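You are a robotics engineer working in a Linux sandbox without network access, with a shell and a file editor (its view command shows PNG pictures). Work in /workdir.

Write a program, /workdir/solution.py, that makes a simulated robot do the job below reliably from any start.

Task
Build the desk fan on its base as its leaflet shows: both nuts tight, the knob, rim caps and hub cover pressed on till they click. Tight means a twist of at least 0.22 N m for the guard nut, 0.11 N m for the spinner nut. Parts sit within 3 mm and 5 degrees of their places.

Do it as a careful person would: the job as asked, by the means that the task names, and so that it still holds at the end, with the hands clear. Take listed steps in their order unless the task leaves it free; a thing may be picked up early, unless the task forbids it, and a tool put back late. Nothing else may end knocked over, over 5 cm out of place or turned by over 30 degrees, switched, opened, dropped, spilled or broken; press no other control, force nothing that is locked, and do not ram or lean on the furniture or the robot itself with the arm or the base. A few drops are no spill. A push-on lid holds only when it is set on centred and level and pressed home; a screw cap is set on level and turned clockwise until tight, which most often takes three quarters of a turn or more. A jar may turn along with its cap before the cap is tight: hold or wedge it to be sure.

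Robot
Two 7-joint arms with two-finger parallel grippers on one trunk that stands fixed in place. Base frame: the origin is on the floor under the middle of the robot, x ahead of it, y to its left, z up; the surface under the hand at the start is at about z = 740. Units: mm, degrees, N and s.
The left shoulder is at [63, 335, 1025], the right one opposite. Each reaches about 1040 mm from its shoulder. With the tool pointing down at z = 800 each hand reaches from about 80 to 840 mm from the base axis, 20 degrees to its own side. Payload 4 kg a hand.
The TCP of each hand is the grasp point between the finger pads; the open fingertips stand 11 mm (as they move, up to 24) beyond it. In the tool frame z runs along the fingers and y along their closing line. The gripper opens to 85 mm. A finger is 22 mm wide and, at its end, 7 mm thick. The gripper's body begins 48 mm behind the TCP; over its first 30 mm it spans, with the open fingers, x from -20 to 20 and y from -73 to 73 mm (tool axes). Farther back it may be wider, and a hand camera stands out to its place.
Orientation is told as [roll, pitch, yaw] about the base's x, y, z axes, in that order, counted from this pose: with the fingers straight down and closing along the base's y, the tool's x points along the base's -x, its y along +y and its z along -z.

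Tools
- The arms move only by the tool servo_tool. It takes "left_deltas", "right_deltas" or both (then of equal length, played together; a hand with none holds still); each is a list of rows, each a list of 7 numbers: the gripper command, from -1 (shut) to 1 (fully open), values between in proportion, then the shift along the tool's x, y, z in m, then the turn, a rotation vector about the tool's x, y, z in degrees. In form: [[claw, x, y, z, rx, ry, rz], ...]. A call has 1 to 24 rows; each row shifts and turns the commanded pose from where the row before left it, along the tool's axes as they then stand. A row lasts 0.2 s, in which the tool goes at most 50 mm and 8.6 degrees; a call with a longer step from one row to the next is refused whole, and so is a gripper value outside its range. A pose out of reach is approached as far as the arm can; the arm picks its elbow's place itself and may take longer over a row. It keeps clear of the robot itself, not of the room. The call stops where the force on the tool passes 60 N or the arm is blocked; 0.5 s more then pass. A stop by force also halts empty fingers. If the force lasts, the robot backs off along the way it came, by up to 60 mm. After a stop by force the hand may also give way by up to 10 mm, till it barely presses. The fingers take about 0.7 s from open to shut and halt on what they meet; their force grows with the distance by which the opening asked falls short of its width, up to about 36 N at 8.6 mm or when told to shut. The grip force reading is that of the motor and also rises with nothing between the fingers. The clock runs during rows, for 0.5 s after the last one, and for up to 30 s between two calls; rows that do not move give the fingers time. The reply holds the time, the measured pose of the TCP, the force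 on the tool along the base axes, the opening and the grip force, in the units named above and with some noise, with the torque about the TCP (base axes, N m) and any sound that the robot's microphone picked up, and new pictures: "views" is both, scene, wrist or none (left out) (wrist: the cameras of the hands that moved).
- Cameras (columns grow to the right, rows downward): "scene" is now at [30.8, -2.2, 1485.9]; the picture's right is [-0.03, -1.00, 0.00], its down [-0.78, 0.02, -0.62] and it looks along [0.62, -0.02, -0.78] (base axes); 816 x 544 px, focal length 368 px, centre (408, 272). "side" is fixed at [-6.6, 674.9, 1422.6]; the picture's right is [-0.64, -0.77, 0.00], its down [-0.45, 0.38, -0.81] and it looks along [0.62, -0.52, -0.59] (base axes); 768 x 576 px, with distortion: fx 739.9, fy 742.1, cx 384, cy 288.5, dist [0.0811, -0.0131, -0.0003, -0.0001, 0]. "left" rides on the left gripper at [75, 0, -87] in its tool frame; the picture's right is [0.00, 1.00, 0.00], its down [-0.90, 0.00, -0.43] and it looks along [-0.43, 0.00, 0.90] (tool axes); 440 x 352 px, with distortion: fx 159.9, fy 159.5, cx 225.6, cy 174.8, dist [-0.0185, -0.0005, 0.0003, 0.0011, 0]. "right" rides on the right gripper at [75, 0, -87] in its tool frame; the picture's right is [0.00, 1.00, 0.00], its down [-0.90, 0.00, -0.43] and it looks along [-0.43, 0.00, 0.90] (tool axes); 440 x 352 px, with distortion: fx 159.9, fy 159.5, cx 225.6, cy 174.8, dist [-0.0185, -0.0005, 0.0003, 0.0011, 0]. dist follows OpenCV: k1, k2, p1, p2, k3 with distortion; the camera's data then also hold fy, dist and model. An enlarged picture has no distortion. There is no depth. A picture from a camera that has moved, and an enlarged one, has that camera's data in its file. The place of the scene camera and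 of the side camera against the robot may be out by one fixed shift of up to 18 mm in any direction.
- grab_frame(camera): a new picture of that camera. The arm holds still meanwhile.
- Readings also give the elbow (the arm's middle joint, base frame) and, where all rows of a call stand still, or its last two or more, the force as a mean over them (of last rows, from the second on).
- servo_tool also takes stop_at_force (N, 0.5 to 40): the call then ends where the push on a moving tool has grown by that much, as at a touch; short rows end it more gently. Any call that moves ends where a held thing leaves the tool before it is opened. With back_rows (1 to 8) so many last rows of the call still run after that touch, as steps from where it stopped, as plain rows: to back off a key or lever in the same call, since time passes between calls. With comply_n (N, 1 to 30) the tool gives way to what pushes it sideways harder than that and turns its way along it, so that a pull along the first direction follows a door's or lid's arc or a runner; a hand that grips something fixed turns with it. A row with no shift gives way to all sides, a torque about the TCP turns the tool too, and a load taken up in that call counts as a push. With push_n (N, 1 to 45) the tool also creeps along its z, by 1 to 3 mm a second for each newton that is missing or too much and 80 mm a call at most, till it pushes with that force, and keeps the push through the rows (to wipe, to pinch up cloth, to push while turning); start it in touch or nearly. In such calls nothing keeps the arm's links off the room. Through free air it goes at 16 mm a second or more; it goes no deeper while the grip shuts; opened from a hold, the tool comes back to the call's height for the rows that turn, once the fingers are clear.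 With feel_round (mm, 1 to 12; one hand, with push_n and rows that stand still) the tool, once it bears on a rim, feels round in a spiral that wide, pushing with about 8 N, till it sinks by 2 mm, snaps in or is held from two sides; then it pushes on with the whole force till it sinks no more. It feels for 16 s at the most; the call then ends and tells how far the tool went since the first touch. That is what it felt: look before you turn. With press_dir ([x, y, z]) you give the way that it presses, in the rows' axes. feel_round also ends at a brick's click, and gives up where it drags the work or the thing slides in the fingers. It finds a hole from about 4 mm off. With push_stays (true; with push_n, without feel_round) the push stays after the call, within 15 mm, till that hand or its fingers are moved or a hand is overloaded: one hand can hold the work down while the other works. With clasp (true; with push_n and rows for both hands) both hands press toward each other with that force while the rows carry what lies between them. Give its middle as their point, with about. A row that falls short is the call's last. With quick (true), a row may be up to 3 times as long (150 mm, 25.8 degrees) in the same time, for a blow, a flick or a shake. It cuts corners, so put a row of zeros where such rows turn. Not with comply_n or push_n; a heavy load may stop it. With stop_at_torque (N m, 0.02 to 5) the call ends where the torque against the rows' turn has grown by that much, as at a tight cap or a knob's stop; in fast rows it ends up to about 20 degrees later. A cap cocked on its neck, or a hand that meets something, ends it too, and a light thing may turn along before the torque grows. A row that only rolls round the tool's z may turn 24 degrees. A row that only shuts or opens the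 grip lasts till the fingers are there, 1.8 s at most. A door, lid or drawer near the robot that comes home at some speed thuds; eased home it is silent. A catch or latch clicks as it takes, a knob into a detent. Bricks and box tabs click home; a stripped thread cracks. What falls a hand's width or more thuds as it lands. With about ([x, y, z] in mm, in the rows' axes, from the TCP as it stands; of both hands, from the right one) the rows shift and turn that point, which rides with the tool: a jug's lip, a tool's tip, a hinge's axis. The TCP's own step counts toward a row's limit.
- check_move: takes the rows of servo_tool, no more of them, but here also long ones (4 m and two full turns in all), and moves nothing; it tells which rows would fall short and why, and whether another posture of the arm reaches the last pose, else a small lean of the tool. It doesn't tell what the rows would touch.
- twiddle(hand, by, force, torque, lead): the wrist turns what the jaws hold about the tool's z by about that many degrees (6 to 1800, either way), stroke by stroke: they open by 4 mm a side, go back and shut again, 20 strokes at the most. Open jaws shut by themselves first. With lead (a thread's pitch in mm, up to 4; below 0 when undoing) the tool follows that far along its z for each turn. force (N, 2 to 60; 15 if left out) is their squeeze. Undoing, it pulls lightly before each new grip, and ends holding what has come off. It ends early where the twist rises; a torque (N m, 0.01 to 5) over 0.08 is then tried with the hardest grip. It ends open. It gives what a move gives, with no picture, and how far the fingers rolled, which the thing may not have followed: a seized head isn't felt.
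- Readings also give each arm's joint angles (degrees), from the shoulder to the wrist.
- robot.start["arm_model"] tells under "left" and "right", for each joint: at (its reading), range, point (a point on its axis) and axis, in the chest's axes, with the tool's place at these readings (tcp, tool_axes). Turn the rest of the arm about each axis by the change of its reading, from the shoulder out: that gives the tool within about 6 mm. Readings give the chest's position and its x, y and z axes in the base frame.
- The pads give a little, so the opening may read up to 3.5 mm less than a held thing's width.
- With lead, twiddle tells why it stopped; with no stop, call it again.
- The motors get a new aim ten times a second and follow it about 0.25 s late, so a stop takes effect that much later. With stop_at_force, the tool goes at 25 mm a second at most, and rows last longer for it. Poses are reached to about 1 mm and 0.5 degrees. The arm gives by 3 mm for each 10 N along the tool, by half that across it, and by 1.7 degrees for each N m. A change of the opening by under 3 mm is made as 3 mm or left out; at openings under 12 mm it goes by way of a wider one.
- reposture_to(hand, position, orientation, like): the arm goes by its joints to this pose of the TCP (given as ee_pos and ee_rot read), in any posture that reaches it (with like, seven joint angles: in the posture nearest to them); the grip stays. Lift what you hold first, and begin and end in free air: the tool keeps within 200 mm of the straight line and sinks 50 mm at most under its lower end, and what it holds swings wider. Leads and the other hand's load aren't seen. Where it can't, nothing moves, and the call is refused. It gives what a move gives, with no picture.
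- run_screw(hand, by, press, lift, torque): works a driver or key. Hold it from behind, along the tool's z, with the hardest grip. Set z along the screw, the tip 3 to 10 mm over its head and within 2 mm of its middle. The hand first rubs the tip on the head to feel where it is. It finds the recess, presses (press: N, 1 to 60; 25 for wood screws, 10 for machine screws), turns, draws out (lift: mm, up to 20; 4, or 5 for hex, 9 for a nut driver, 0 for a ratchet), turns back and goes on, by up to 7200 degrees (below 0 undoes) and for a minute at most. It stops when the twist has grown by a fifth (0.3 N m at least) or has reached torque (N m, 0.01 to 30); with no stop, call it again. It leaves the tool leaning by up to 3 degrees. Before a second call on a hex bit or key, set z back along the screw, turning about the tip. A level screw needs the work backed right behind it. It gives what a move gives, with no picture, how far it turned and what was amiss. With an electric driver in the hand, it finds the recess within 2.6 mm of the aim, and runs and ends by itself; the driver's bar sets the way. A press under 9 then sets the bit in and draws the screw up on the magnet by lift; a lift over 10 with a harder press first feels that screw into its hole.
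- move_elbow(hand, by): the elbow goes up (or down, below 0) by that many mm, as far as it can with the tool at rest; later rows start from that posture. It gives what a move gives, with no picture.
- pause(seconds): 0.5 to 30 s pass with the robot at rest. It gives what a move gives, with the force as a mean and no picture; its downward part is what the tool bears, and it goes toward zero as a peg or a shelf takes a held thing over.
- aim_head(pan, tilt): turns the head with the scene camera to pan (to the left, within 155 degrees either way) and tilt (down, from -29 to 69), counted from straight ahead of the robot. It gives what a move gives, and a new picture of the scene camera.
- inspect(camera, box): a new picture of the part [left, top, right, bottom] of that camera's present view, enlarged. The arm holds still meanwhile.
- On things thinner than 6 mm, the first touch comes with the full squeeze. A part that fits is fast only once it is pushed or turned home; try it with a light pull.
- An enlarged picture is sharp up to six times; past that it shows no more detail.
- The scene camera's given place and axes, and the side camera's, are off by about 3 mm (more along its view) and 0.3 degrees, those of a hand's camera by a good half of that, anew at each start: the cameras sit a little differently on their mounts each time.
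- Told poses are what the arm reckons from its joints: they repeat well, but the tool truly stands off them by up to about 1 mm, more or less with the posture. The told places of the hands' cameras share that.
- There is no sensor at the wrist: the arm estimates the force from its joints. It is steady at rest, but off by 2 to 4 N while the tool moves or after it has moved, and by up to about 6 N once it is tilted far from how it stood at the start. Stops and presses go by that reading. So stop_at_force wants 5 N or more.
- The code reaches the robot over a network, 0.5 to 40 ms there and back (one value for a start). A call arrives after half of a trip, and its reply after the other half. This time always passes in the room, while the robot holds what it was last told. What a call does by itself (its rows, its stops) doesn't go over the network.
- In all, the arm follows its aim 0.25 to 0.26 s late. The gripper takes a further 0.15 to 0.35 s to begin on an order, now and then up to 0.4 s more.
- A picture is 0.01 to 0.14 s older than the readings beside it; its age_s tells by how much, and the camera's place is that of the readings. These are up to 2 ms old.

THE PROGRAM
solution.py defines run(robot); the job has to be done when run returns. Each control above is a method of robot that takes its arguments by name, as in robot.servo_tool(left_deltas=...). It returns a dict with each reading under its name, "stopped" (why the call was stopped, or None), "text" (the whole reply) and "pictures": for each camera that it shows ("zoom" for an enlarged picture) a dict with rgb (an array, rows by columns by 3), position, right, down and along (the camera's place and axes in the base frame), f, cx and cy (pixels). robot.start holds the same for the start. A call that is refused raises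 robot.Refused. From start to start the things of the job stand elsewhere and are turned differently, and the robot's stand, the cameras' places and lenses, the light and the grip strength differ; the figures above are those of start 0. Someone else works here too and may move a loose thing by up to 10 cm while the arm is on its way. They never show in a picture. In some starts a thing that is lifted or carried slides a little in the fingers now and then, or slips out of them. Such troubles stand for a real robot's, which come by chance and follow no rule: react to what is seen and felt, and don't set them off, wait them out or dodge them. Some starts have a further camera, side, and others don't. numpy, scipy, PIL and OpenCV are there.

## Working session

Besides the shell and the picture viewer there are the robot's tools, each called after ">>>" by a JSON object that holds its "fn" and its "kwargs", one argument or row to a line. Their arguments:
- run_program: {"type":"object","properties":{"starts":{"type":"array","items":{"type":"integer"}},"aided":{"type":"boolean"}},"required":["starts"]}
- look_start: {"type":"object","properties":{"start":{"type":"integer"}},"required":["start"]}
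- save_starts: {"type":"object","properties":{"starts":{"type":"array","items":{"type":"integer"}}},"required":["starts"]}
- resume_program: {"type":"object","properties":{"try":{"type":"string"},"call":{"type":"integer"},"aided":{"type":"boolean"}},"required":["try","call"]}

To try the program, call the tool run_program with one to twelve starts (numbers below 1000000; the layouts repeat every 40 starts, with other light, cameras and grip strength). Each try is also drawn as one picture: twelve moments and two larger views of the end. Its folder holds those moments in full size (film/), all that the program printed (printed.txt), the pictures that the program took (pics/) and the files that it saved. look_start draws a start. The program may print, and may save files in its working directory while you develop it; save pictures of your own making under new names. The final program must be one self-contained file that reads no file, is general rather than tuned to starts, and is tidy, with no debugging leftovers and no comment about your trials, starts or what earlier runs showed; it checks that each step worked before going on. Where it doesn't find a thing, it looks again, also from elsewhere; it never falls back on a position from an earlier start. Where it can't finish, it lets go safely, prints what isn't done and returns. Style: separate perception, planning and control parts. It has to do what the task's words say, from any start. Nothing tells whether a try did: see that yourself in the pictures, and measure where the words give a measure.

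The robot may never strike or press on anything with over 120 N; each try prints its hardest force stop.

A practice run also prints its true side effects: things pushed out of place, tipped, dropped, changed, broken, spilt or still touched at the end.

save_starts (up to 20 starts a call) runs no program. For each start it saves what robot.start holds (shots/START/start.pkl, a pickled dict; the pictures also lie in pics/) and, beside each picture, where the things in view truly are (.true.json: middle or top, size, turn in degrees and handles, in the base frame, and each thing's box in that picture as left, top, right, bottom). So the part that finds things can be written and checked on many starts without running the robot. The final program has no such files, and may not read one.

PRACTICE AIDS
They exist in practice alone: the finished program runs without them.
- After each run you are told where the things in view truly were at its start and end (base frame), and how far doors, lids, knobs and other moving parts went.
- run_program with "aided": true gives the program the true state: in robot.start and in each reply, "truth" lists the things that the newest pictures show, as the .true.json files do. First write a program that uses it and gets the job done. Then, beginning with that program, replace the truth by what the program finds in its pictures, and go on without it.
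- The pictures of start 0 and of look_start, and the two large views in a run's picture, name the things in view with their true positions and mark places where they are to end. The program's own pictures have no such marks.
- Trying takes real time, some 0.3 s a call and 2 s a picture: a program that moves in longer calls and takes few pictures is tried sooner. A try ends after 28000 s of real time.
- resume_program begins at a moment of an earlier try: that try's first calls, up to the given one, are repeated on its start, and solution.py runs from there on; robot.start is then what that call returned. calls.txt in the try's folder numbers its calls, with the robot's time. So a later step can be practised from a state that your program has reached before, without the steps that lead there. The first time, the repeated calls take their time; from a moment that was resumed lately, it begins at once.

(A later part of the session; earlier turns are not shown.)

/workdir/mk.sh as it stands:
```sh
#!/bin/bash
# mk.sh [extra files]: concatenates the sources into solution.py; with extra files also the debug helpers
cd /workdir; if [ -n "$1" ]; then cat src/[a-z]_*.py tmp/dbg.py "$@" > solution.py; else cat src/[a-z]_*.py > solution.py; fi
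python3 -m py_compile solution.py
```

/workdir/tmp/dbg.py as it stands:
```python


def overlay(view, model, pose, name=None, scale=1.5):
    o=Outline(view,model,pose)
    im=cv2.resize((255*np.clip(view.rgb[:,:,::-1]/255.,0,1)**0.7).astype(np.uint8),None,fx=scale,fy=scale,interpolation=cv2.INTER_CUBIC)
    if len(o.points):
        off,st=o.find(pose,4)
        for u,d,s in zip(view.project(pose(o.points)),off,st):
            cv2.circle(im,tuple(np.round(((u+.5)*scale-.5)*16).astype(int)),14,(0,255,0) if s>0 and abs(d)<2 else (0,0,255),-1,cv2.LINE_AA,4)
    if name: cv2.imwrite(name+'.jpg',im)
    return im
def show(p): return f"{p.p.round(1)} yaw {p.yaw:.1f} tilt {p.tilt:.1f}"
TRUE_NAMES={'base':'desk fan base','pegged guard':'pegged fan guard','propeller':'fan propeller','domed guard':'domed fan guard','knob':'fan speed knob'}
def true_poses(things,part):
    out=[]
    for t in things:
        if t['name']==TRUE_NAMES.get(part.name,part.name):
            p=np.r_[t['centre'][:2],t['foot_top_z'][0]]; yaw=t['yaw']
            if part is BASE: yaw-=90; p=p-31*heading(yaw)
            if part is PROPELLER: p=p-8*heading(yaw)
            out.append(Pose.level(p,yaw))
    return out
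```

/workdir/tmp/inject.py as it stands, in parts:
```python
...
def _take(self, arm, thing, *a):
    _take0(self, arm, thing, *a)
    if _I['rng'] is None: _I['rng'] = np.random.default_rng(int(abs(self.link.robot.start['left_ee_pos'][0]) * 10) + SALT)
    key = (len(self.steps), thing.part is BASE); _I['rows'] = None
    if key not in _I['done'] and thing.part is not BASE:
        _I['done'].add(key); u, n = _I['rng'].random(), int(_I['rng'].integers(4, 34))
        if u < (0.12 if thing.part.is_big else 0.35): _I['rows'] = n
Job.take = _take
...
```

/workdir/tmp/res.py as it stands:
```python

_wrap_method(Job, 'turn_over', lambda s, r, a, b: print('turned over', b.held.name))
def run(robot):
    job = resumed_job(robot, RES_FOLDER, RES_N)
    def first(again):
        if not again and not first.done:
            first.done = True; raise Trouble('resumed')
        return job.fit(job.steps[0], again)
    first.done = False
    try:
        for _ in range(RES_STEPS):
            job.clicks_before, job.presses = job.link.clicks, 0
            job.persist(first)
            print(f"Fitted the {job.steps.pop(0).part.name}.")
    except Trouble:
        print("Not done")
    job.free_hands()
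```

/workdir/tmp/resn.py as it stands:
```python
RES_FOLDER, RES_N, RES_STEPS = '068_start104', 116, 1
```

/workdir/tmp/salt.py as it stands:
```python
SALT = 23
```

```bash
cd /workdir; cp -r src bak/src_070; grep -v "locate_base\|STATE\|stroke" runs/070_start104/trace.txt | cut -c1-190
```

```text
[ 186.8 #116] >>> Trouble: resumed.
[ 186.8 #116] free_hands
[ 191.6 #119] survey
[ 192.6 #122]    loose [('domed guard', [716.0, -458.0]), ('propeller', [454.0, -224.0]), ('hub cover', [770.0, -272.0]), ('spinner nut', [676.0, 278.0]), ('rim cap', [554.0, 72.0]), ('rim c
[ 192.6 #122]    true  [('guard nut', [417.0, -40.0, 860.0], 24)]
[ 196.7 #124]    o003_locate_turned_base [412.  -44.5 740. ] yaw -176.5 tilt 0.0 s 1.03 moved [-0. -0.  0.] err [-0.9  0.9 -0. ] yaw 0.5 cpu 3.4
[ 202.1 #128]    o006_locate_seated_guard_nut [414.4 -40.7 853.2] yaw -3.1 tilt 23.8 s 0.89 moved [2.3 3.2 9. ] err [-2.6 -0.7  9.2] TRUETILT 24 cpu 0.5
[ 202.1 #128] take right guard nut 
[ 204.4 #130]    o007_locate_loose_guard_nut [414.  -40.8 853.2] yaw -2.7 tilt 23.8 s 0.96 moved [-0.3 -0.  -0. ] err [-3.  -0.8  9.2] TRUETILT 24 cpu 0.0
[ 206.7 #132]    o008_locate_loose_guard_nut [414.6 -41.1 853.2] yaw -2.4 tilt 23.8 s 0.87 moved [ 0.6 -0.3  0. ] err [-2.4 -1.1  9.2] TRUETILT 24 cpu 0.0
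[ 210.1 #134]    lowered right touch False at [ 0.8  0.2 -0.2] F [-0.9  1.  -1.1] foot 
[ 211.9 #135]    gripped [415.6 -40.1 877.5] [   0.1   -0.1 -132.7] w 45.1 wrist -3 grasp [-1.4 -0.  24.3]
[ 213.6 #136] set_down right
[ 223.9 #140]    servo_tool right touch  | p [356.5 152.4 764.7] F [0.1 1.2 2.7] w 45.1
[ 223.9 #140]    lowered right touch True at [ 0.9 -0.4  7.9] F [0.1 1.2 2.7] foot [360.9 159.7   1.9]
[ 226.5 #142]    set down as guard nut [360. 160. 740.] [  -0.1   23.8 -121.2] [ 52.  39.  -8. 106.  25.  12. -22.]
[ 226.5 #142] take right guard nut 
[ 228.5 #144]    o009_locate_loose_guard_nut [359.4 159.2 740. ] yaw -125.4 tilt 0.0 s 0.85 moved [-0.6 -0.8 -0. ] err [-1.6  0.2 -0. ] cpu 0.0
[ 231.9 #146]    o010_locate_loose_guard_nut [359.6 160.  740. ] yaw -129.5 tilt 0.0 s 0.91 moved [ 0.3  0.7 -0. ] err [-1.4  1.  -0. ] cpu 0.0
[ 237.2 #148]    lowered right touch False at [-0.1  0.2  0.2] F [-0.8  0.4 -0.7] foot 
[ 239.0 #149]    gripped [359.9 159.9 764.8] [   0.2   -0.1 -125.4] w 44.3 wrist -8 grasp [-0.1 -0.  24.8]
[ 241.1 #150] put_on right guard nut
[ 246.1 #155]    o012_locate_held_guard_nut [410.7 -43.4 918.3] yaw -150.5 tilt 0.2 s 0.76 moved [-0.7  0.7  0. ] err [-1.3  1.6 -0.7] cpu 0.0
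[ 246.1 #155]       free [-0.1 -0.1 -0.1] tilt 0.8 s 0.84
[ 252.8 #158]    servo_tool right touch  | p [412.9 -44.9 875. ] F [-2.   0.9  0.1] w 44.3
[ 252.8 #158]    lowered right touch True at [-0.1 -0.   3.2] F [-2.   0.9  0.1] foot [412.2 -44.2 110.2]
[ 256.0 #160] steady left
[ 260.5 #163]    (move repeated) right [ 400. -480. 1090.] [0.4 0.1 0.3] [-2.  8. 26. 90. -4. 83.  6.]
[ 261.2 #164]    right_elbow right [ 400.4 -479.8 1090.4] [-2.  8. 26. 90. -4. 83.  6.]
[ 264.5 #166] bear_on left  
[ 278.1 #170]    servo_tool left touch  | p [312.8   4.5 789.2] F [0.3 0.2 2.2] w 0.0
[ 278.1 #170]    lowered left touch True at [-0.5 -0.2  6.4] F [0.3 0.2 2.2] foot 
[ 284.8 #176]    o017_locate_seated_guard_nut [412. -44. 850.] yaw -176.4 tilt 0.0 s 0.94 moved [-0.3 -0.2  5.8] err [-1.  1. -0.] cpu 0.1
[ 284.8 #176] screw right guard nut 
[ 294.8 #179]    lowered right touch False at [-0.3 -0.1 -0.7] F [-1.5  0.2  0.8] foot 
[ 379.4 #188]    twiddle right the twist at the wrist rose to the torque asked for  | p [413.4 -44.  866.9] F [-0.9 -0.3 -0.5] w 66.4 222.0 3
[ 391.9 #189]    twiddle right the twist at the wrist rose to the torque asked for  | p [413.2 -43.8 867.4] F [-1.6  0.9 -0.5] w 66.4 1.0 2
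[ 395.6 #195]    o020_locate_seated_guard_nut [412.3 -43.2 843.9] yaw -175.9 tilt 0.0 s 0.86 moved [-0.4 -0.2 -0.3] err [-1.7  0.8 -0.1] cpu 0.1
[ 400.0 #197] >>> Fitted the guard nut.
[ 400.0 #197] free_hands
[ 406.5 #201]    (move repeated) left [312.8   4.6 985. ] [ 0.4 -0.4 -0.2] [-30.  56. -99. 119.  44.  41. 109.]
[ 416.8 #204]    right_elbow left [ 400.1  479.7 1089.9] [-34.   9. -12.  89.   2.  83.  -1.]
```

```bash
cd /workdir; echo "SALT = 31" > tmp/salt.py; sed -i 's/if u < (0.12 if thing.part.is_big else 0.35)/if u < {GUARD_NUT: 0.9, SPINNER: 0.7, HUB_COVER: 0.6, KNOB: 0.4}.get(thing.part.upright, 0.05)/' tmp/inject.py; grep -n "if u <" tmp/inject.py; ./mk.sh tmp/trace.py tmp/inject.py tmp/salt.py
```

```text
11:        if u < {GUARD_NUT: 0.9, SPINNER: 0.7, HUB_COVER: 0.6, KNOB: 0.4}.get(thing.part.upright, 0.05): _I['rows'] = n
```

>>> {"fn": "run_program", "kwargs": {
  "starts": [80,82,85,92,99,106,108,117,129,131],
  "aided": true
}}

```text
start 80: the program ran to its end; ended at 883 s after 453 calls; force stops 0; side effects: none; picture: runs/071_start80/film.png
truly, at the start (base frame, mm): desk fan base middle [599.0, 59.0, 818.0], turned -82.0 degrees; pegged fan guard middle [623.0, 307.0, 770.0], turned -82.0 degrees; fan propeller middle [545.0, -171.0, 757.0], turned -91.0 degrees; domed fan guard middle [640.0, -323.0, 767.0], turned -91.0 degrees; guard nut middle [657.0, 453.0, 750.0], turned -82.0 degrees; spinner nut middle [587.0, 443.0, 751.0], turned -82.0 degrees; rim cap middle [480.0, 371.0, 751.0], turned -82.0 degrees; rim cap middle [487.0, 322.0, 751.0], turned -82.0 degrees; rim cap middle [495.0, 273.0, 751.0], turned -82.0 degrees; rim cap middle [502.0, 223.0, 751.0], turned -82.0 degrees; hub cover middle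 [711.0, -127.0, 752.0], turned -105.0 degrees; fan speed knob middle [474.0, 429.0, 752.0], turned 113.0 degrees; fan nuts tray middle [587.0, 342.0, 745.0], turned -82.0 degrees; fan blade tray middle [599.0, -250.0, 745.0], turned -91.0 degrees
truly, at the end (base frame, mm): desk fan base middle [478.0, 21.0, 818.0], turned -81.0 degrees; pegged fan guard middle [509.0, 25.0, 866.0], turned -81.0 degrees; fan propeller middle [512.0, 18.0, 874.0], turned -70.0 degrees; domed fan guard middle [510.0, 26.0, 899.0], turned -81.0 degrees; guard nut middle [509.0, 25.0, 851.0], turned -120.0 degrees; spinner nut middle [509.0, 25.0, 895.0], turned -138.0 degrees; rim cap middle [437.0, 79.0, 890.0], turned -123.0 degrees; rim cap middle [562.0, 98.0, 890.0], turned -17.0 degrees; rim cap middle [582.0, -28.0, 890.0], turned -114.0 degrees; rim cap middle [456.0, -47.0, 890.0], turned 162.0 degrees; hub cover middle [510.0, 26.0, 919.0], turned 138.0 degrees; fan speed knob middle [405.0, 9.0, 776.0], turned 63.0 degrees; stock card middle [90.0, -567.0, 851.0], turned -176.0 degrees; fan nuts tray middle [587.0, 342.0, 745.0], turned -82.0 degrees
DROPPED guard nut at [509.  24. 928.]
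Trouble: the left arm was stopped: the held thing left the tool (emulated).
Trouble: the fingers did not get the spinner nut.
DROPPED spinner nut at [526. 454. 840.]
Trouble: the left arm was stopped: the held thing left the tool (emulated).

start 82: the program ran to its end; ended at 1191 s after 582 calls; force stops 0; side effects: none; picture: runs/071_start82/film.png
truly, at the start (base frame, mm): desk fan base middle [679.0, 25.0, 818.0], turned -97.0 degrees; pegged fan guard middle [691.0, 235.0, 770.0], turned -90.0 degrees; fan propeller middle [486.0, -182.0, 757.0], turned 36.0 degrees; domed fan guard middle [685.0, -359.0, 767.0], turned -91.0 degrees; guard nut middle [746.0, 375.0, 750.0], turned -90.0 degrees; spinner nut middle [676.0, 375.0, 751.0], turned -90.0 degrees; rim cap middle [559.0, 320.0, 751.0], turned -90.0 degrees; rim cap middle [559.0, 270.0, 751.0], turned -90.0 degrees; rim cap middle [559.0, 220.0, 751.0], turned -90.0 degrees; rim cap middle [559.0, 170.0, 751.0], turned -90.0 degrees; hub cover middle [554.0, -393.0, 752.0], turned -39.0 degrees; fan speed knob middle [586.0, 485.0, 748.0], turned 10.0 degrees; fan blade tray middle [644.0, -286.0, 745.0], turned -91.0 degrees; fan nuts tray middle [661.0, 275.0, 745.0], turned -90.0 degrees
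truly, at the end (base frame, mm): desk fan base middle [420.0, 14.0, 818.0], turned -96.0 degrees; pegged fan guard middle [451.0, 11.0, 866.0], turned -95.0 degrees; fan propeller middle [452.0, 18.0, 874.0], turned 79.0 degrees; domed fan guard middle [450.0, 11.0, 899.0], turned -5.0 degrees; guard nut middle [450.0, 11.0, 851.0], turned -170.0 degrees; spinner nut middle [450.0, 11.0, 895.0], turned 69.0 degrees; rim cap middle [520.0, 68.0, 890.0], turned -53.0 degrees; rim cap middle [508.0, -59.0, 890.0], turned -127.0 degrees; rim cap middle [393.0, 80.0, 890.0], turned -124.0 degrees; rim cap middle [381.0, -47.0, 890.0], turned 143.0 degrees; hub cover middle [450.0, 11.0, 919.0], turned 26.0 degrees; fan speed knob middle [346.0, 21.0, 776.0], turned -62.0 degrees; stock card middle [140.0, -617.0, 851.0], turned -176.0 degrees
DROPPED knob at [345.  23. 949.]
Trouble: the left arm was stopped: the held thing left the tool (emulated).
DROPPED guard nut at [523. 109. 985.]
Trouble: the left arm was stopped: the held thing left the tool (emulated).
DROPPED spinner nut at [539. 156. 985.]
Trouble: the left arm was stopped: the held thing left the tool (emulated).
Trouble: the fingers met something on their way to the rim cap.
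Trouble: the fingers did not get the rim cap.

start 85: the program ran to its end; ended at 967 s after 493 calls; force stops 0; side effects: none; picture: runs/071_start85/film.png
truly, at the start (base frame, mm): desk fan base middle [679.0, 15.0, 818.0], turned 103.0 degrees; pegged fan guard middle [709.0, 267.0, 770.0], turned -87.0 degrees; fan propeller middle [654.0, -214.0, 757.0], turned -97.0 degrees; domed fan guard middle [734.0, -374.0, 767.0], turned -97.0 degrees; guard nut middle [757.0, 409.0, 750.0], turned -87.0 degrees; spinner nut middle [687.0, 406.0, 751.0], turned -87.0 degrees; rim cap middle [573.0, 345.0, 751.0], turned -87.0 degrees; rim cap middle [576.0, 295.0, 751.0], turned -87.0 degrees; rim cap middle [578.0, 245.0, 751.0], turned -87.0 degrees; rim cap middle [581.0, 195.0, 751.0], turned -87.0 degrees; hub cover middle [621.0, -348.0, 752.0], turned 175.0 degrees; fan speed knob middle [581.0, 431.0, 752.0], turned 43.0 degrees
truly, at the end (base frame, mm): desk fan base middle [558.0, 8.0, 818.0], turned 102.0 degrees; pegged fan guard middle [527.0, 0.0, 866.0], turned -78.0 degrees; fan propeller middle [531.0, -6.0, 874.0], turned -63.0 degrees; domed fan guard middle [527.0, 0.0, 899.0], turned -78.0 degrees; guard nut middle [528.0, 1.0, 851.0], turned -131.0 degrees; spinner nut middle [528.0, 1.0, 895.0], turned -130.0 degrees; rim cap middle [603.0, -48.0, 890.0], turned -116.0 degrees; rim cap middle [479.0, -75.0, 890.0], turned 154.0 degrees; rim cap middle [452.0, 49.0, 890.0], turned -112.0 degrees; rim cap middle [576.0, 76.0, 890.0], turned -25.0 degrees; hub cover middle [527.0, 0.0, 919.0], turned -146.0 degrees; fan speed knob middle [630.0, 23.0, 776.0], turned 139.0 degrees; stock card middle [190.0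, -617.0, 851.0], turned -176.0 degrees
DROPPED knob at [626.  51. 985.]
Trouble: the left arm was stopped: the held thing left the tool (emulated).
DROPPED guard nut at [528.   1. 943.]
Trouble: the left arm was stopped: the held thing left the tool (emulated).
DROPPED spinner nut at [528.   2. 931.]
Trouble: the left arm was stopped: the held thing left the tool (emulated).
Trouble: the left arm was stopped: stopped in row 3 (left hand): the held thing left the tool; the commanded p
DROPPED hub cover at [527.   1. 970.]
Trouble: the right arm was stopped: the held thing left the tool (emulated).

start 92: the program ran to its end; ended at 969 s after 497 calls; force stops 0; side effects: none; picture: runs/071_start92/film.png
truly, at the start (base frame, mm): desk fan base middle [574.0, 90.0, 818.0], turned -91.0 degrees; pegged fan guard middle [641.0, 285.0, 770.0], turned -90.0 degrees; fan propeller middle [554.0, -122.0, 757.0], turned -94.0 degrees; domed fan guard middle [643.0, -278.0, 767.0], turned -94.0 degrees; guard nut middle [696.0, 425.0, 750.0], turned -90.0 degrees; spinner nut middle [626.0, 425.0, 751.0], turned -90.0 degrees; rim cap middle [509.0, 370.0, 751.0], turned -90.0 degrees; rim cap middle [509.0, 320.0, 751.0], turned -90.0 degrees; rim cap middle [509.0, 270.0, 751.0], turned -90.0 degrees; rim cap middle [509.0, 220.0, 751.0], turned -90.0 degrees; hub cover middle [515.0, -322.0, 752.0], turned -82.0 degrees; fan speed knob middle [458.0, 494.0, 748.0], turned -136.0 degrees; fan nuts tray middle [611.0, 325.0, 745.0], turned -90.0 degrees; fan blade tray middle [604.0, -203.0, 745.0], turned -94.0 degrees
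truly, at the end (base frame, mm): desk fan base middle [377.0, 64.0, 818.0], turned -105.0 degrees; pegged fan guard middle [407.0, 56.0, 866.0], turned -105.0 degrees; fan propeller middle [410.0, 49.0, 874.0], turned -70.0 degrees; domed fan guard middle [407.0, 55.0, 899.0], turned -15.0 degrees; guard nut middle [407.0, 56.0, 851.0], turned -143.0 degrees; spinner nut middle [407.0, 56.0, 895.0], turned -143.0 degrees; rim cap middle [362.0, 134.0, 890.0], turned -147.0 degrees; rim cap middle [485.0, 101.0, 890.0], turned -60.0 degrees; rim cap middle [452.0, -22.0, 890.0], turned -131.0 degrees; rim cap middle [329.0, 11.0, 890.0], turned -39.0 degrees; hub cover middle [407.0, 55.0, 919.0], turned -31.0 degrees; fan speed knob middle [306.0, 83.0, 776.0], turned -147.0 degrees; stock card middle [90.0, -567.0, 851.0], turned -176.0 degrees; fan nuts tray middle [611.0, 325.0, 745.0], turned -90.0 degrees
Trouble: the left arm does not reach [438.  39. 878.].
Trouble: the left arm was stopped: stopped in row 6 (left hand): the held thing left the tool; the commanded p
DROPPED guard nut at [406.  54. 942.]
Trouble: the left arm was stopped: the held thing left the tool (emulated).
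DROPPED spinner nut at [627. 423. 985.]
Trouble: the left arm was stopped: the held thing left the tool (emulated).
Trouble: the right arm was stopped: stopped in row 4 (right hand): the held thing left the tool; the commanded

start 99: the program ran to its end; ended at 924 s after 460 calls; force stops 0; side effects: none; picture: runs/071_start99/film.png
truly, at the start (base frame, mm): desk fan base middle [554.0, 15.0, 818.0], turned 91.0 degrees; pegged fan guard middle [607.0, 217.0, 770.0], turned -88.0 degrees; fan propeller middle [536.0, -207.0, 757.0], turned -85.0 degrees; domed fan guard middle [646.0, -347.0, 767.0], turned -85.0 degrees; guard nut middle [657.0, 359.0, 750.0], turned -88.0 degrees; spinner nut middle [587.0, 357.0, 751.0], turned -88.0 degrees; rim cap middle [472.0, 297.0, 751.0], turned -88.0 degrees; rim cap middle [473.0, 247.0, 751.0], turned -88.0 degrees; rim cap middle [475.0, 197.0, 751.0], turned -88.0 degrees; rim cap middle [477.0, 147.0, 751.0], turned -88.0 degrees; hub cover middle [495.0, -328.0, 752.0], turned 59.0 degrees; fan speed knob middle [507.0, 461.0, 748.0], turned 118.0 degrees; fan blade tray middle [597.0, -279.0, 745.0], turned -85.0 degrees; fan nuts tray middle [575.0, 256.0, 745.0], turned -88.0 degrees; desk fan leaflet middle [875.0, -280.0, 873.0], turned -90.0 degrees
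truly, at the end (base frame, mm): desk fan base middle [451.0, -42.0, 818.0], turned 90.0 degrees; pegged fan guard middle [421.0, -42.0, 866.0], turned -90.0 degrees; fan propeller middle [423.0, -49.0, 874.0], turned -71.0 degrees; domed fan guard middle [421.0, -42.0, 899.0], turned 0.0 degrees; guard nut middle [420.0, -42.0, 851.0], turned -134.0 degrees; spinner nut middle [420.0, -42.0, 895.0], turned -125.0 degrees; rim cap middle [485.0, -105.0, 890.0], turned -120.0 degrees; rim cap middle [358.0, -106.0, 890.0], turned 140.0 degrees; rim cap middle [356.0, 21.0, 890.0], turned -118.0 degrees; rim cap middle [484.0, 22.0, 890.0], turned -23.0 degrees; hub cover middle [421.0, -42.0, 919.0], turned 102.0 degrees; fan speed knob middle [525.0, -42.0, 776.0], turned 61.0 degrees; stock card middle [90.0, -617.0, 851.0], turned -176.0 degrees; fan blade tray middle [597.0, -279.0, 745.0], turned -85.0 degrees; fan nuts tray middle [575.0, 256.0, 745.0], turned -88.0 degrees
DROPPED guard nut at [657. 359. 840.]
Trouble: the left arm was stopped: the held thing left the tool (emulated).
Trouble: the fingers did not get the spinner nut.
DROPPED spinner nut at [421. -44. 945.]
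Trouble: the left arm was stopped: the held thing left the tool (emulated).
DROPPED hub cover at [422. -41. 955.]
Trouble: the right arm was stopped: the held thing left the tool (emulated).

start 106: the program ran to its end; ended at 844 s after 418 calls; force stops 0; side effects: none; picture: runs/071_start106/film.png
truly, at the start (base frame, mm): desk fan base middle [625.0, 24.0, 818.0], turned -94.0 degrees; pegged fan guard middle [682.0, 223.0, 770.0], turned -89.0 degrees; fan propeller middle [603.0, -187.0, 757.0], turned -92.0 degrees; domed fan guard middle [696.0, -339.0, 767.0], turned -92.0 degrees; guard nut middle [735.0, 364.0, 750.0], turned -89.0 degrees; spinner nut middle [665.0, 363.0, 751.0], turned -89.0 degrees; rim cap middle [549.0, 306.0, 751.0], turned -89.0 degrees; rim cap middle [550.0, 256.0, 751.0], turned -89.0 degrees; rim cap middle [551.0, 206.0, 751.0], turned -89.0 degrees; rim cap middle [552.0, 156.0, 751.0], turned -89.0 degrees; hub cover middle [561.0, -390.0, 752.0], turned -27.0 degrees; fan speed knob middle [552.0, 472.0, 748.0], turned 19.0 degrees; fan nuts tray middle [652.0, 263.0, 745.0], turned -89.0 degrees; fan blade tray middle [655.0, -266.0, 745.0], turned -92.0 degrees
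truly, at the end (base frame, mm): desk fan base middle [438.0, -16.0, 818.0], turned -94.0 degrees; pegged fan guard middle [469.0, -19.0, 866.0], turned -93.0 degrees; fan propeller middle [471.0, -25.0, 874.0], turned -70.0 degrees; domed fan guard middle [469.0, -18.0, 899.0], turned -3.0 degrees; guard nut middle [469.0, -18.0, 851.0], turned -126.0 degrees; spinner nut middle [469.0, -18.0, 895.0], turned -122.0 degrees; rim cap middle [409.0, 49.0, 890.0], turned -142.0 degrees; rim cap middle [536.0, 41.0, 890.0], turned -37.0 degrees; rim cap middle [528.0, -86.0, 890.0], turned -124.0 degrees; rim cap middle [401.0, -78.0, 890.0], turned 147.0 degrees; hub cover middle [469.0, -18.0, 919.0], turned 18.0 degrees; fan speed knob middle [364.0, -11.0, 776.0], turned -49.0 degrees; stock card middle [140.0, -617.0, 851.0], turned -176.0 degrees
DROPPED guard nut at [726. 364. 949.]
Trouble: the left arm was stopped: the held thing left the tool (emulated).

start 108: the program ran to its end; ended at 1551 s after 845 calls; force stops 0; side effects: none; picture: runs/071_start108/film.png
truly, at the start (base frame, mm): desk fan base middle [575.0, 78.0, 818.0], turned -99.0 degrees; pegged fan guard middle [641.0, 285.0, 770.0], turned -90.0 degrees; fan propeller middle [555.0, -125.0, 757.0], turned -93.0 degrees; domed fan guard middle [646.0, -278.0, 767.0], turned -93.0 degrees; guard nut middle [696.0, 425.0, 750.0], turned -90.0 degrees; spinner nut middle [626.0, 425.0, 751.0], turned -90.0 degrees; rim cap middle [509.0, 370.0, 751.0], turned -90.0 degrees; rim cap middle [509.0, 320.0, 751.0], turned -90.0 degrees; rim cap middle [509.0, 270.0, 751.0], turned -90.0 degrees; rim cap middle [509.0, 220.0, 751.0], turned -90.0 degrees; hub cover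 middle [497.0, -344.0, 752.0], turned 30.0 degrees; fan speed knob middle [501.0, 532.0, 748.0], turned 94.0 degrees; fan blade tray middle [607.0, -204.0, 745.0], turned -93.0 degrees; fan nuts tray middle [611.0, 325.0, 745.0], turned -90.0 degrees
truly, at the end (base frame, mm): desk fan base middle [399.0, 51.0, 818.0], turned -99.0 degrees; pegged fan guard middle [429.0, 46.0, 866.0], turned -98.0 degrees; fan propeller middle [432.0, 39.0, 874.0], turned -74.0 degrees; domed fan guard middle [430.0, 46.0, 899.0], turned -98.0 degrees; guard nut middle [429.0, 46.0, 851.0], turned -150.0 degrees; spinner nut middle [429.0, 46.0, 895.0], turned -136.0 degrees; rim cap middle [375.0, 118.0, 890.0], turned -143.0 degrees; rim cap middle [501.0, 100.0, 890.0], turned -47.0 degrees; rim cap middle [483.0, -26.0, 890.0], turned -133.0 degrees; rim cap middle [357.0, -8.0, 890.0], turned -48.0 degrees; hub cover middle [427.0, 36.0, 926.0], turned -2.0 degrees; fan speed knob middle [326.0, 62.0, 776.0], turned -4.0 degrees; stock card middle [90.0, -567.0, 851.0], turned -176.0 degrees; fan nuts tray middle [611.0, 325.0, 745.0], turned -90.0 degrees
DROPPED knob at [323.  63. 986.]
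Trouble: the left arm was stopped: the held thing left the tool (emulated).
Trouble: the pegged guard is not on its seat.
DROPPED guard nut at [429.  44. 943.]
Trouble: the left arm was stopped: the held thing left the tool (emulated).
DROPPED spinner nut at [432.  46. 932.]
Trouble: the left arm was stopped: the held thing left the tool (emulated).
DROPPED hub cover at [429.  43. 984.]
Trouble: the right arm was stopped: the held thing left the tool (emulated).
Trouble: no hub cover is in sight.
Trouble: no hub cover is in sight.
Trouble: no hub cover is in sight.
Trouble: no hub cover is in sight.
Trouble: no hub cover is in sight.
Trouble: no hub cover is in sight.
Trouble: no hub cover is in sight.
Not done: hub cover.

start 117: the program ran to its end; ended at 836 s after 415 calls; force stops 0; side effects: none; picture: runs/071_start117/film.png
truly, at the start (base frame, mm): desk fan base middle [653.0, -17.0, 818.0], turned -84.0 degrees; pegged fan guard middle [691.0, 185.0, 770.0], turned -90.0 degrees; fan propeller middle [596.0, -221.0, 757.0], turned -94.0 degrees; domed fan guard middle [682.0, -377.0, 767.0], turned -94.0 degrees; guard nut middle [746.0, 325.0, 750.0], turned -90.0 degrees; spinner nut middle [676.0, 325.0, 751.0], turned -90.0 degrees; rim cap middle [559.0, 270.0, 751.0], turned -90.0 degrees; rim cap middle [559.0, 220.0, 751.0], turned -90.0 degrees; rim cap middle [559.0, 170.0, 751.0], turned -90.0 degrees; rim cap middle [559.0, 120.0, 751.0], turned -90.0 degrees; hub cover middle [557.0, -386.0, 752.0], turned 0.0 degrees; fan speed knob middle [387.0, 267.0, 748.0], turned -172.0 degrees; fan blade tray middle [645.0, -302.0, 745.0], turned -94.0 degrees; fan nuts tray middle [661.0, 225.0, 745.0], turned -90.0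 degrees
truly, at the end (base frame, mm): desk fan base middle [447.0, -55.0, 818.0], turned -86.0 degrees; pegged fan guard middle [478.0, -53.0, 866.0], turned -86.0 degrees; fan propeller middle [480.0, -61.0, 874.0], turned -77.0 degrees; domed fan guard middle [479.0, -54.0, 899.0], turned -86.0 degrees; guard nut middle [478.0, -53.0, 851.0], turned -128.0 degrees; spinner nut middle [478.0, -53.0, 895.0], turned -115.0 degrees; rim cap middle [411.0, 6.0, 890.0], turned -112.0 degrees; rim cap middle [538.0, 14.0, 890.0], turned -28.0 degrees; rim cap middle [546.0, -113.0, 890.0], turned -108.0 degrees; rim cap middle [419.0, -121.0, 890.0], turned 157.0 degrees; hub cover middle [479.0, -54.0, 919.0], turned 50.0 degrees; fan speed knob middle [373.0, -60.0, 776.0], turned 152.0 degrees; stock card middle [140.0, -667.0, 851.0], turned -176.0 degrees
DROPPED guard nut at [478. -50. 944.]
Trouble: the left arm was stopped: the held thing left the tool (emulated).

start 129: the program ran to its end; ended at 832 s after 420 calls; force stops 0; side effects: none; picture: runs/071_start129/film.png
truly, at the start (base frame, mm): desk fan base middle [741.0, -37.0, 818.0], turned -92.0 degrees; pegged fan guard middle [732.0, 187.0, 770.0], turned -91.0 degrees; fan propeller middle [647.0, -220.0, 757.0], turned -94.0 degrees; domed fan guard middle [735.0, -375.0, 767.0], turned -94.0 degrees; guard nut middle [789.0, 326.0, 750.0], turned -91.0 degrees; spinner nut middle [719.0, 327.0, 751.0], turned -91.0 degrees; rim cap middle [601.0, 274.0, 751.0], turned -91.0 degrees; rim cap middle [600.0, 224.0, 751.0], turned -91.0 degrees; rim cap middle [600.0, 174.0, 751.0], turned -91.0 degrees; rim cap middle [599.0, 124.0, 751.0], turned -91.0 degrees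; hub cover middle [601.0, -343.0, 752.0], turned -120.0 degrees; fan speed knob middle [557.0, 446.0, 748.0], turned 80.0 degrees; fan nuts tray middle [703.0, 228.0, 745.0], turned -91.0 degrees; fan blade tray middle [697.0, -301.0, 745.0], turned -94.0 degrees
truly, at the end (base frame, mm): desk fan base middle [465.0, -35.0, 818.0], turned -92.0 degrees; pegged fan guard middle [496.0, -36.0, 866.0], turned -92.0 degrees; fan propeller middle [499.0, -44.0, 874.0], turned -73.0 degrees; domed fan guard middle [496.0, -36.0, 899.0], turned -92.0 degrees; guard nut middle [496.0, -36.0, 851.0], turned -141.0 degrees; spinner nut middle [496.0, -36.0, 895.0], turned -147.0 degrees; rim cap middle [435.0, 30.0, 890.0], turned -125.0 degrees; rim cap middle [562.0, 25.0, 890.0], turned -44.0 degrees; rim cap middle [557.0, -102.0, 890.0], turned -112.0 degrees; rim cap middle [430.0, -97.0, 890.0], turned 156.0 degrees; hub cover middle [496.0, -36.0, 919.0], turned -85.0 degrees; fan speed knob middle [391.0, -33.0, 776.0], turned 28.0 degrees; stock card middle [190.0, -667.0, 851.0], turned -176.0 degrees
DROPPED guard nut at [744. 327. 985.]
Trouble: the left arm was stopped: the held thing left the tool (emulated).

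start 131: the program ran to its end; ended at 1043 s after 535 calls; force stops 0; side effects: none; picture: runs/071_start131/film.png
truly, at the start (base frame, mm): desk fan base middle [544.0, 84.0, 818.0], turned 84.0 degrees; pegged fan guard middle [610.0, 291.0, 770.0], turned -88.0 degrees; fan propeller middle [553.0, -154.0, 757.0], turned -89.0 degrees; domed fan guard middle [653.0, -301.0, 767.0], turned -89.0 degrees; guard nut middle [661.0, 433.0, 750.0], turned -88.0 degrees; spinner nut middle [591.0, 431.0, 751.0], turned -88.0 degrees; rim cap middle [476.0, 372.0, 751.0], turned -88.0 degrees; rim cap middle [477.0, 322.0, 751.0], turned -88.0 degrees; rim cap middle [479.0, 272.0, 751.0], turned -88.0 degrees; rim cap middle [480.0, 222.0, 751.0], turned -88.0 degrees; hub cover middle [510.0, -343.0, 752.0], turned -122.0 degrees; fan speed knob middle [524.0, 452.0, 752.0], turned 29.0 degrees; fan nuts tray middle [579.0, 330.0, 745.0], turned -88.0 degrees; fan blade tray middle [609.0, -230.0, 745.0], turned -89.0 degrees
truly, at the end (base frame, mm): desk fan base middle [513.0, 18.0, 818.0], turned 84.0 degrees; pegged fan guard middle [482.0, 21.0, 866.0], turned -96.0 degrees; fan propeller middle [486.0, 14.0, 874.0], turned -67.0 degrees; domed fan guard middle [483.0, 22.0, 899.0], turned -96.0 degrees; guard nut middle [483.0, 22.0, 851.0], turned 135.0 degrees; spinner nut middle [483.0, 22.0, 895.0], turned -19.0 degrees; rim cap middle [539.0, -49.0, 890.0], turned -149.0 degrees; rim cap middle [413.0, -36.0, 890.0], turned -49.0 degrees; rim cap middle [426.0, 91.0, 890.0], turned -125.0 degrees; rim cap middle [552.0, 78.0, 890.0], turned -41.0 degrees; hub cover middle [483.0, 22.0, 919.0], turned -82.0 degrees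; fan speed knob middle [587.0, 11.0, 776.0], turned -15.0 degrees; stock card middle [90.0, -567.0, 851.0], turned -176.0 degrees; fan nuts tray middle [579.0, 330.0, 745.0], turned -88.0 degrees
Trouble: the fingers did not get the knob.
DROPPED guard nut at [553. 184. 984.]
Trouble: the left arm was stopped: the held thing left the tool (emulated).
turned over
DROPPED spinner nut at [548. 266. 985.]
Trouble: the left arm was stopped: the held thing left the tool (emulated).
DROPPED hub cover at [ 511. -344.  840.]
Trouble: the right arm was stopped: the held thing left the tool (emulated).
```

```bash
cd /workdir && ls && cat mk.sh && wc -l src/*.py
```

```text
__pycache__
bak
mk.sh
pics
runs
shots
solution.py
src
start0
tmp
tr.sh
#!/bin/bash
# mk.sh [extra files]: concatenates the sources into solution.py; with extra files also the debug helpers
cd /workdir; if [ -n "$1" ]; then cat src/[a-z]_*.py tmp/dbg.py "$@" > solution.py; else cat src/[a-z]_*.py > solution.py; fi
python3 -m py_compile solution.py
    92 src/a_head.py
   139 src/b_solids.py
   158 src/c_parts.py
   205 src/d_fit.py
   235 src/e_survey.py
   210 src/f_measure.py
   452 src/g_plan.py
   316 src/h_control.py
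   599 src/z_job.py
  2406 total
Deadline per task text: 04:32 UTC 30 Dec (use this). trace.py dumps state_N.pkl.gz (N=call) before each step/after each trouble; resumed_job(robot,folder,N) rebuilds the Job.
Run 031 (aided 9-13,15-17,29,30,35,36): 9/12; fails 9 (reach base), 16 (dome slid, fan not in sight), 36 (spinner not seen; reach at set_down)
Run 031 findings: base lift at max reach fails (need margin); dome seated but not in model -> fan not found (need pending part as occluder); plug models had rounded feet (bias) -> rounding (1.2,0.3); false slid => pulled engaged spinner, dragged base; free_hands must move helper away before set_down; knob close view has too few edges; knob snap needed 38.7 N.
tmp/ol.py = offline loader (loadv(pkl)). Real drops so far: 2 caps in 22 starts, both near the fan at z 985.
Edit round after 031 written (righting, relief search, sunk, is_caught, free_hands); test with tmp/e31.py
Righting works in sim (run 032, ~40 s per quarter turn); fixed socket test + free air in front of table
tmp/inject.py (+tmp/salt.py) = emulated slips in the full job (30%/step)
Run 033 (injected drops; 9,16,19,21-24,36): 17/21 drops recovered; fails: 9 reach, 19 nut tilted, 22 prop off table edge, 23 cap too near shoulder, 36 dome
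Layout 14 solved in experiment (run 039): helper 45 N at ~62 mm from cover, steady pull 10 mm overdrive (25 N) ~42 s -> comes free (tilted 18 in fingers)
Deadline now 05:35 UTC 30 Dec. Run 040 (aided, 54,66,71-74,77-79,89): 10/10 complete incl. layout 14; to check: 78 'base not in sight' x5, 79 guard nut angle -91
```

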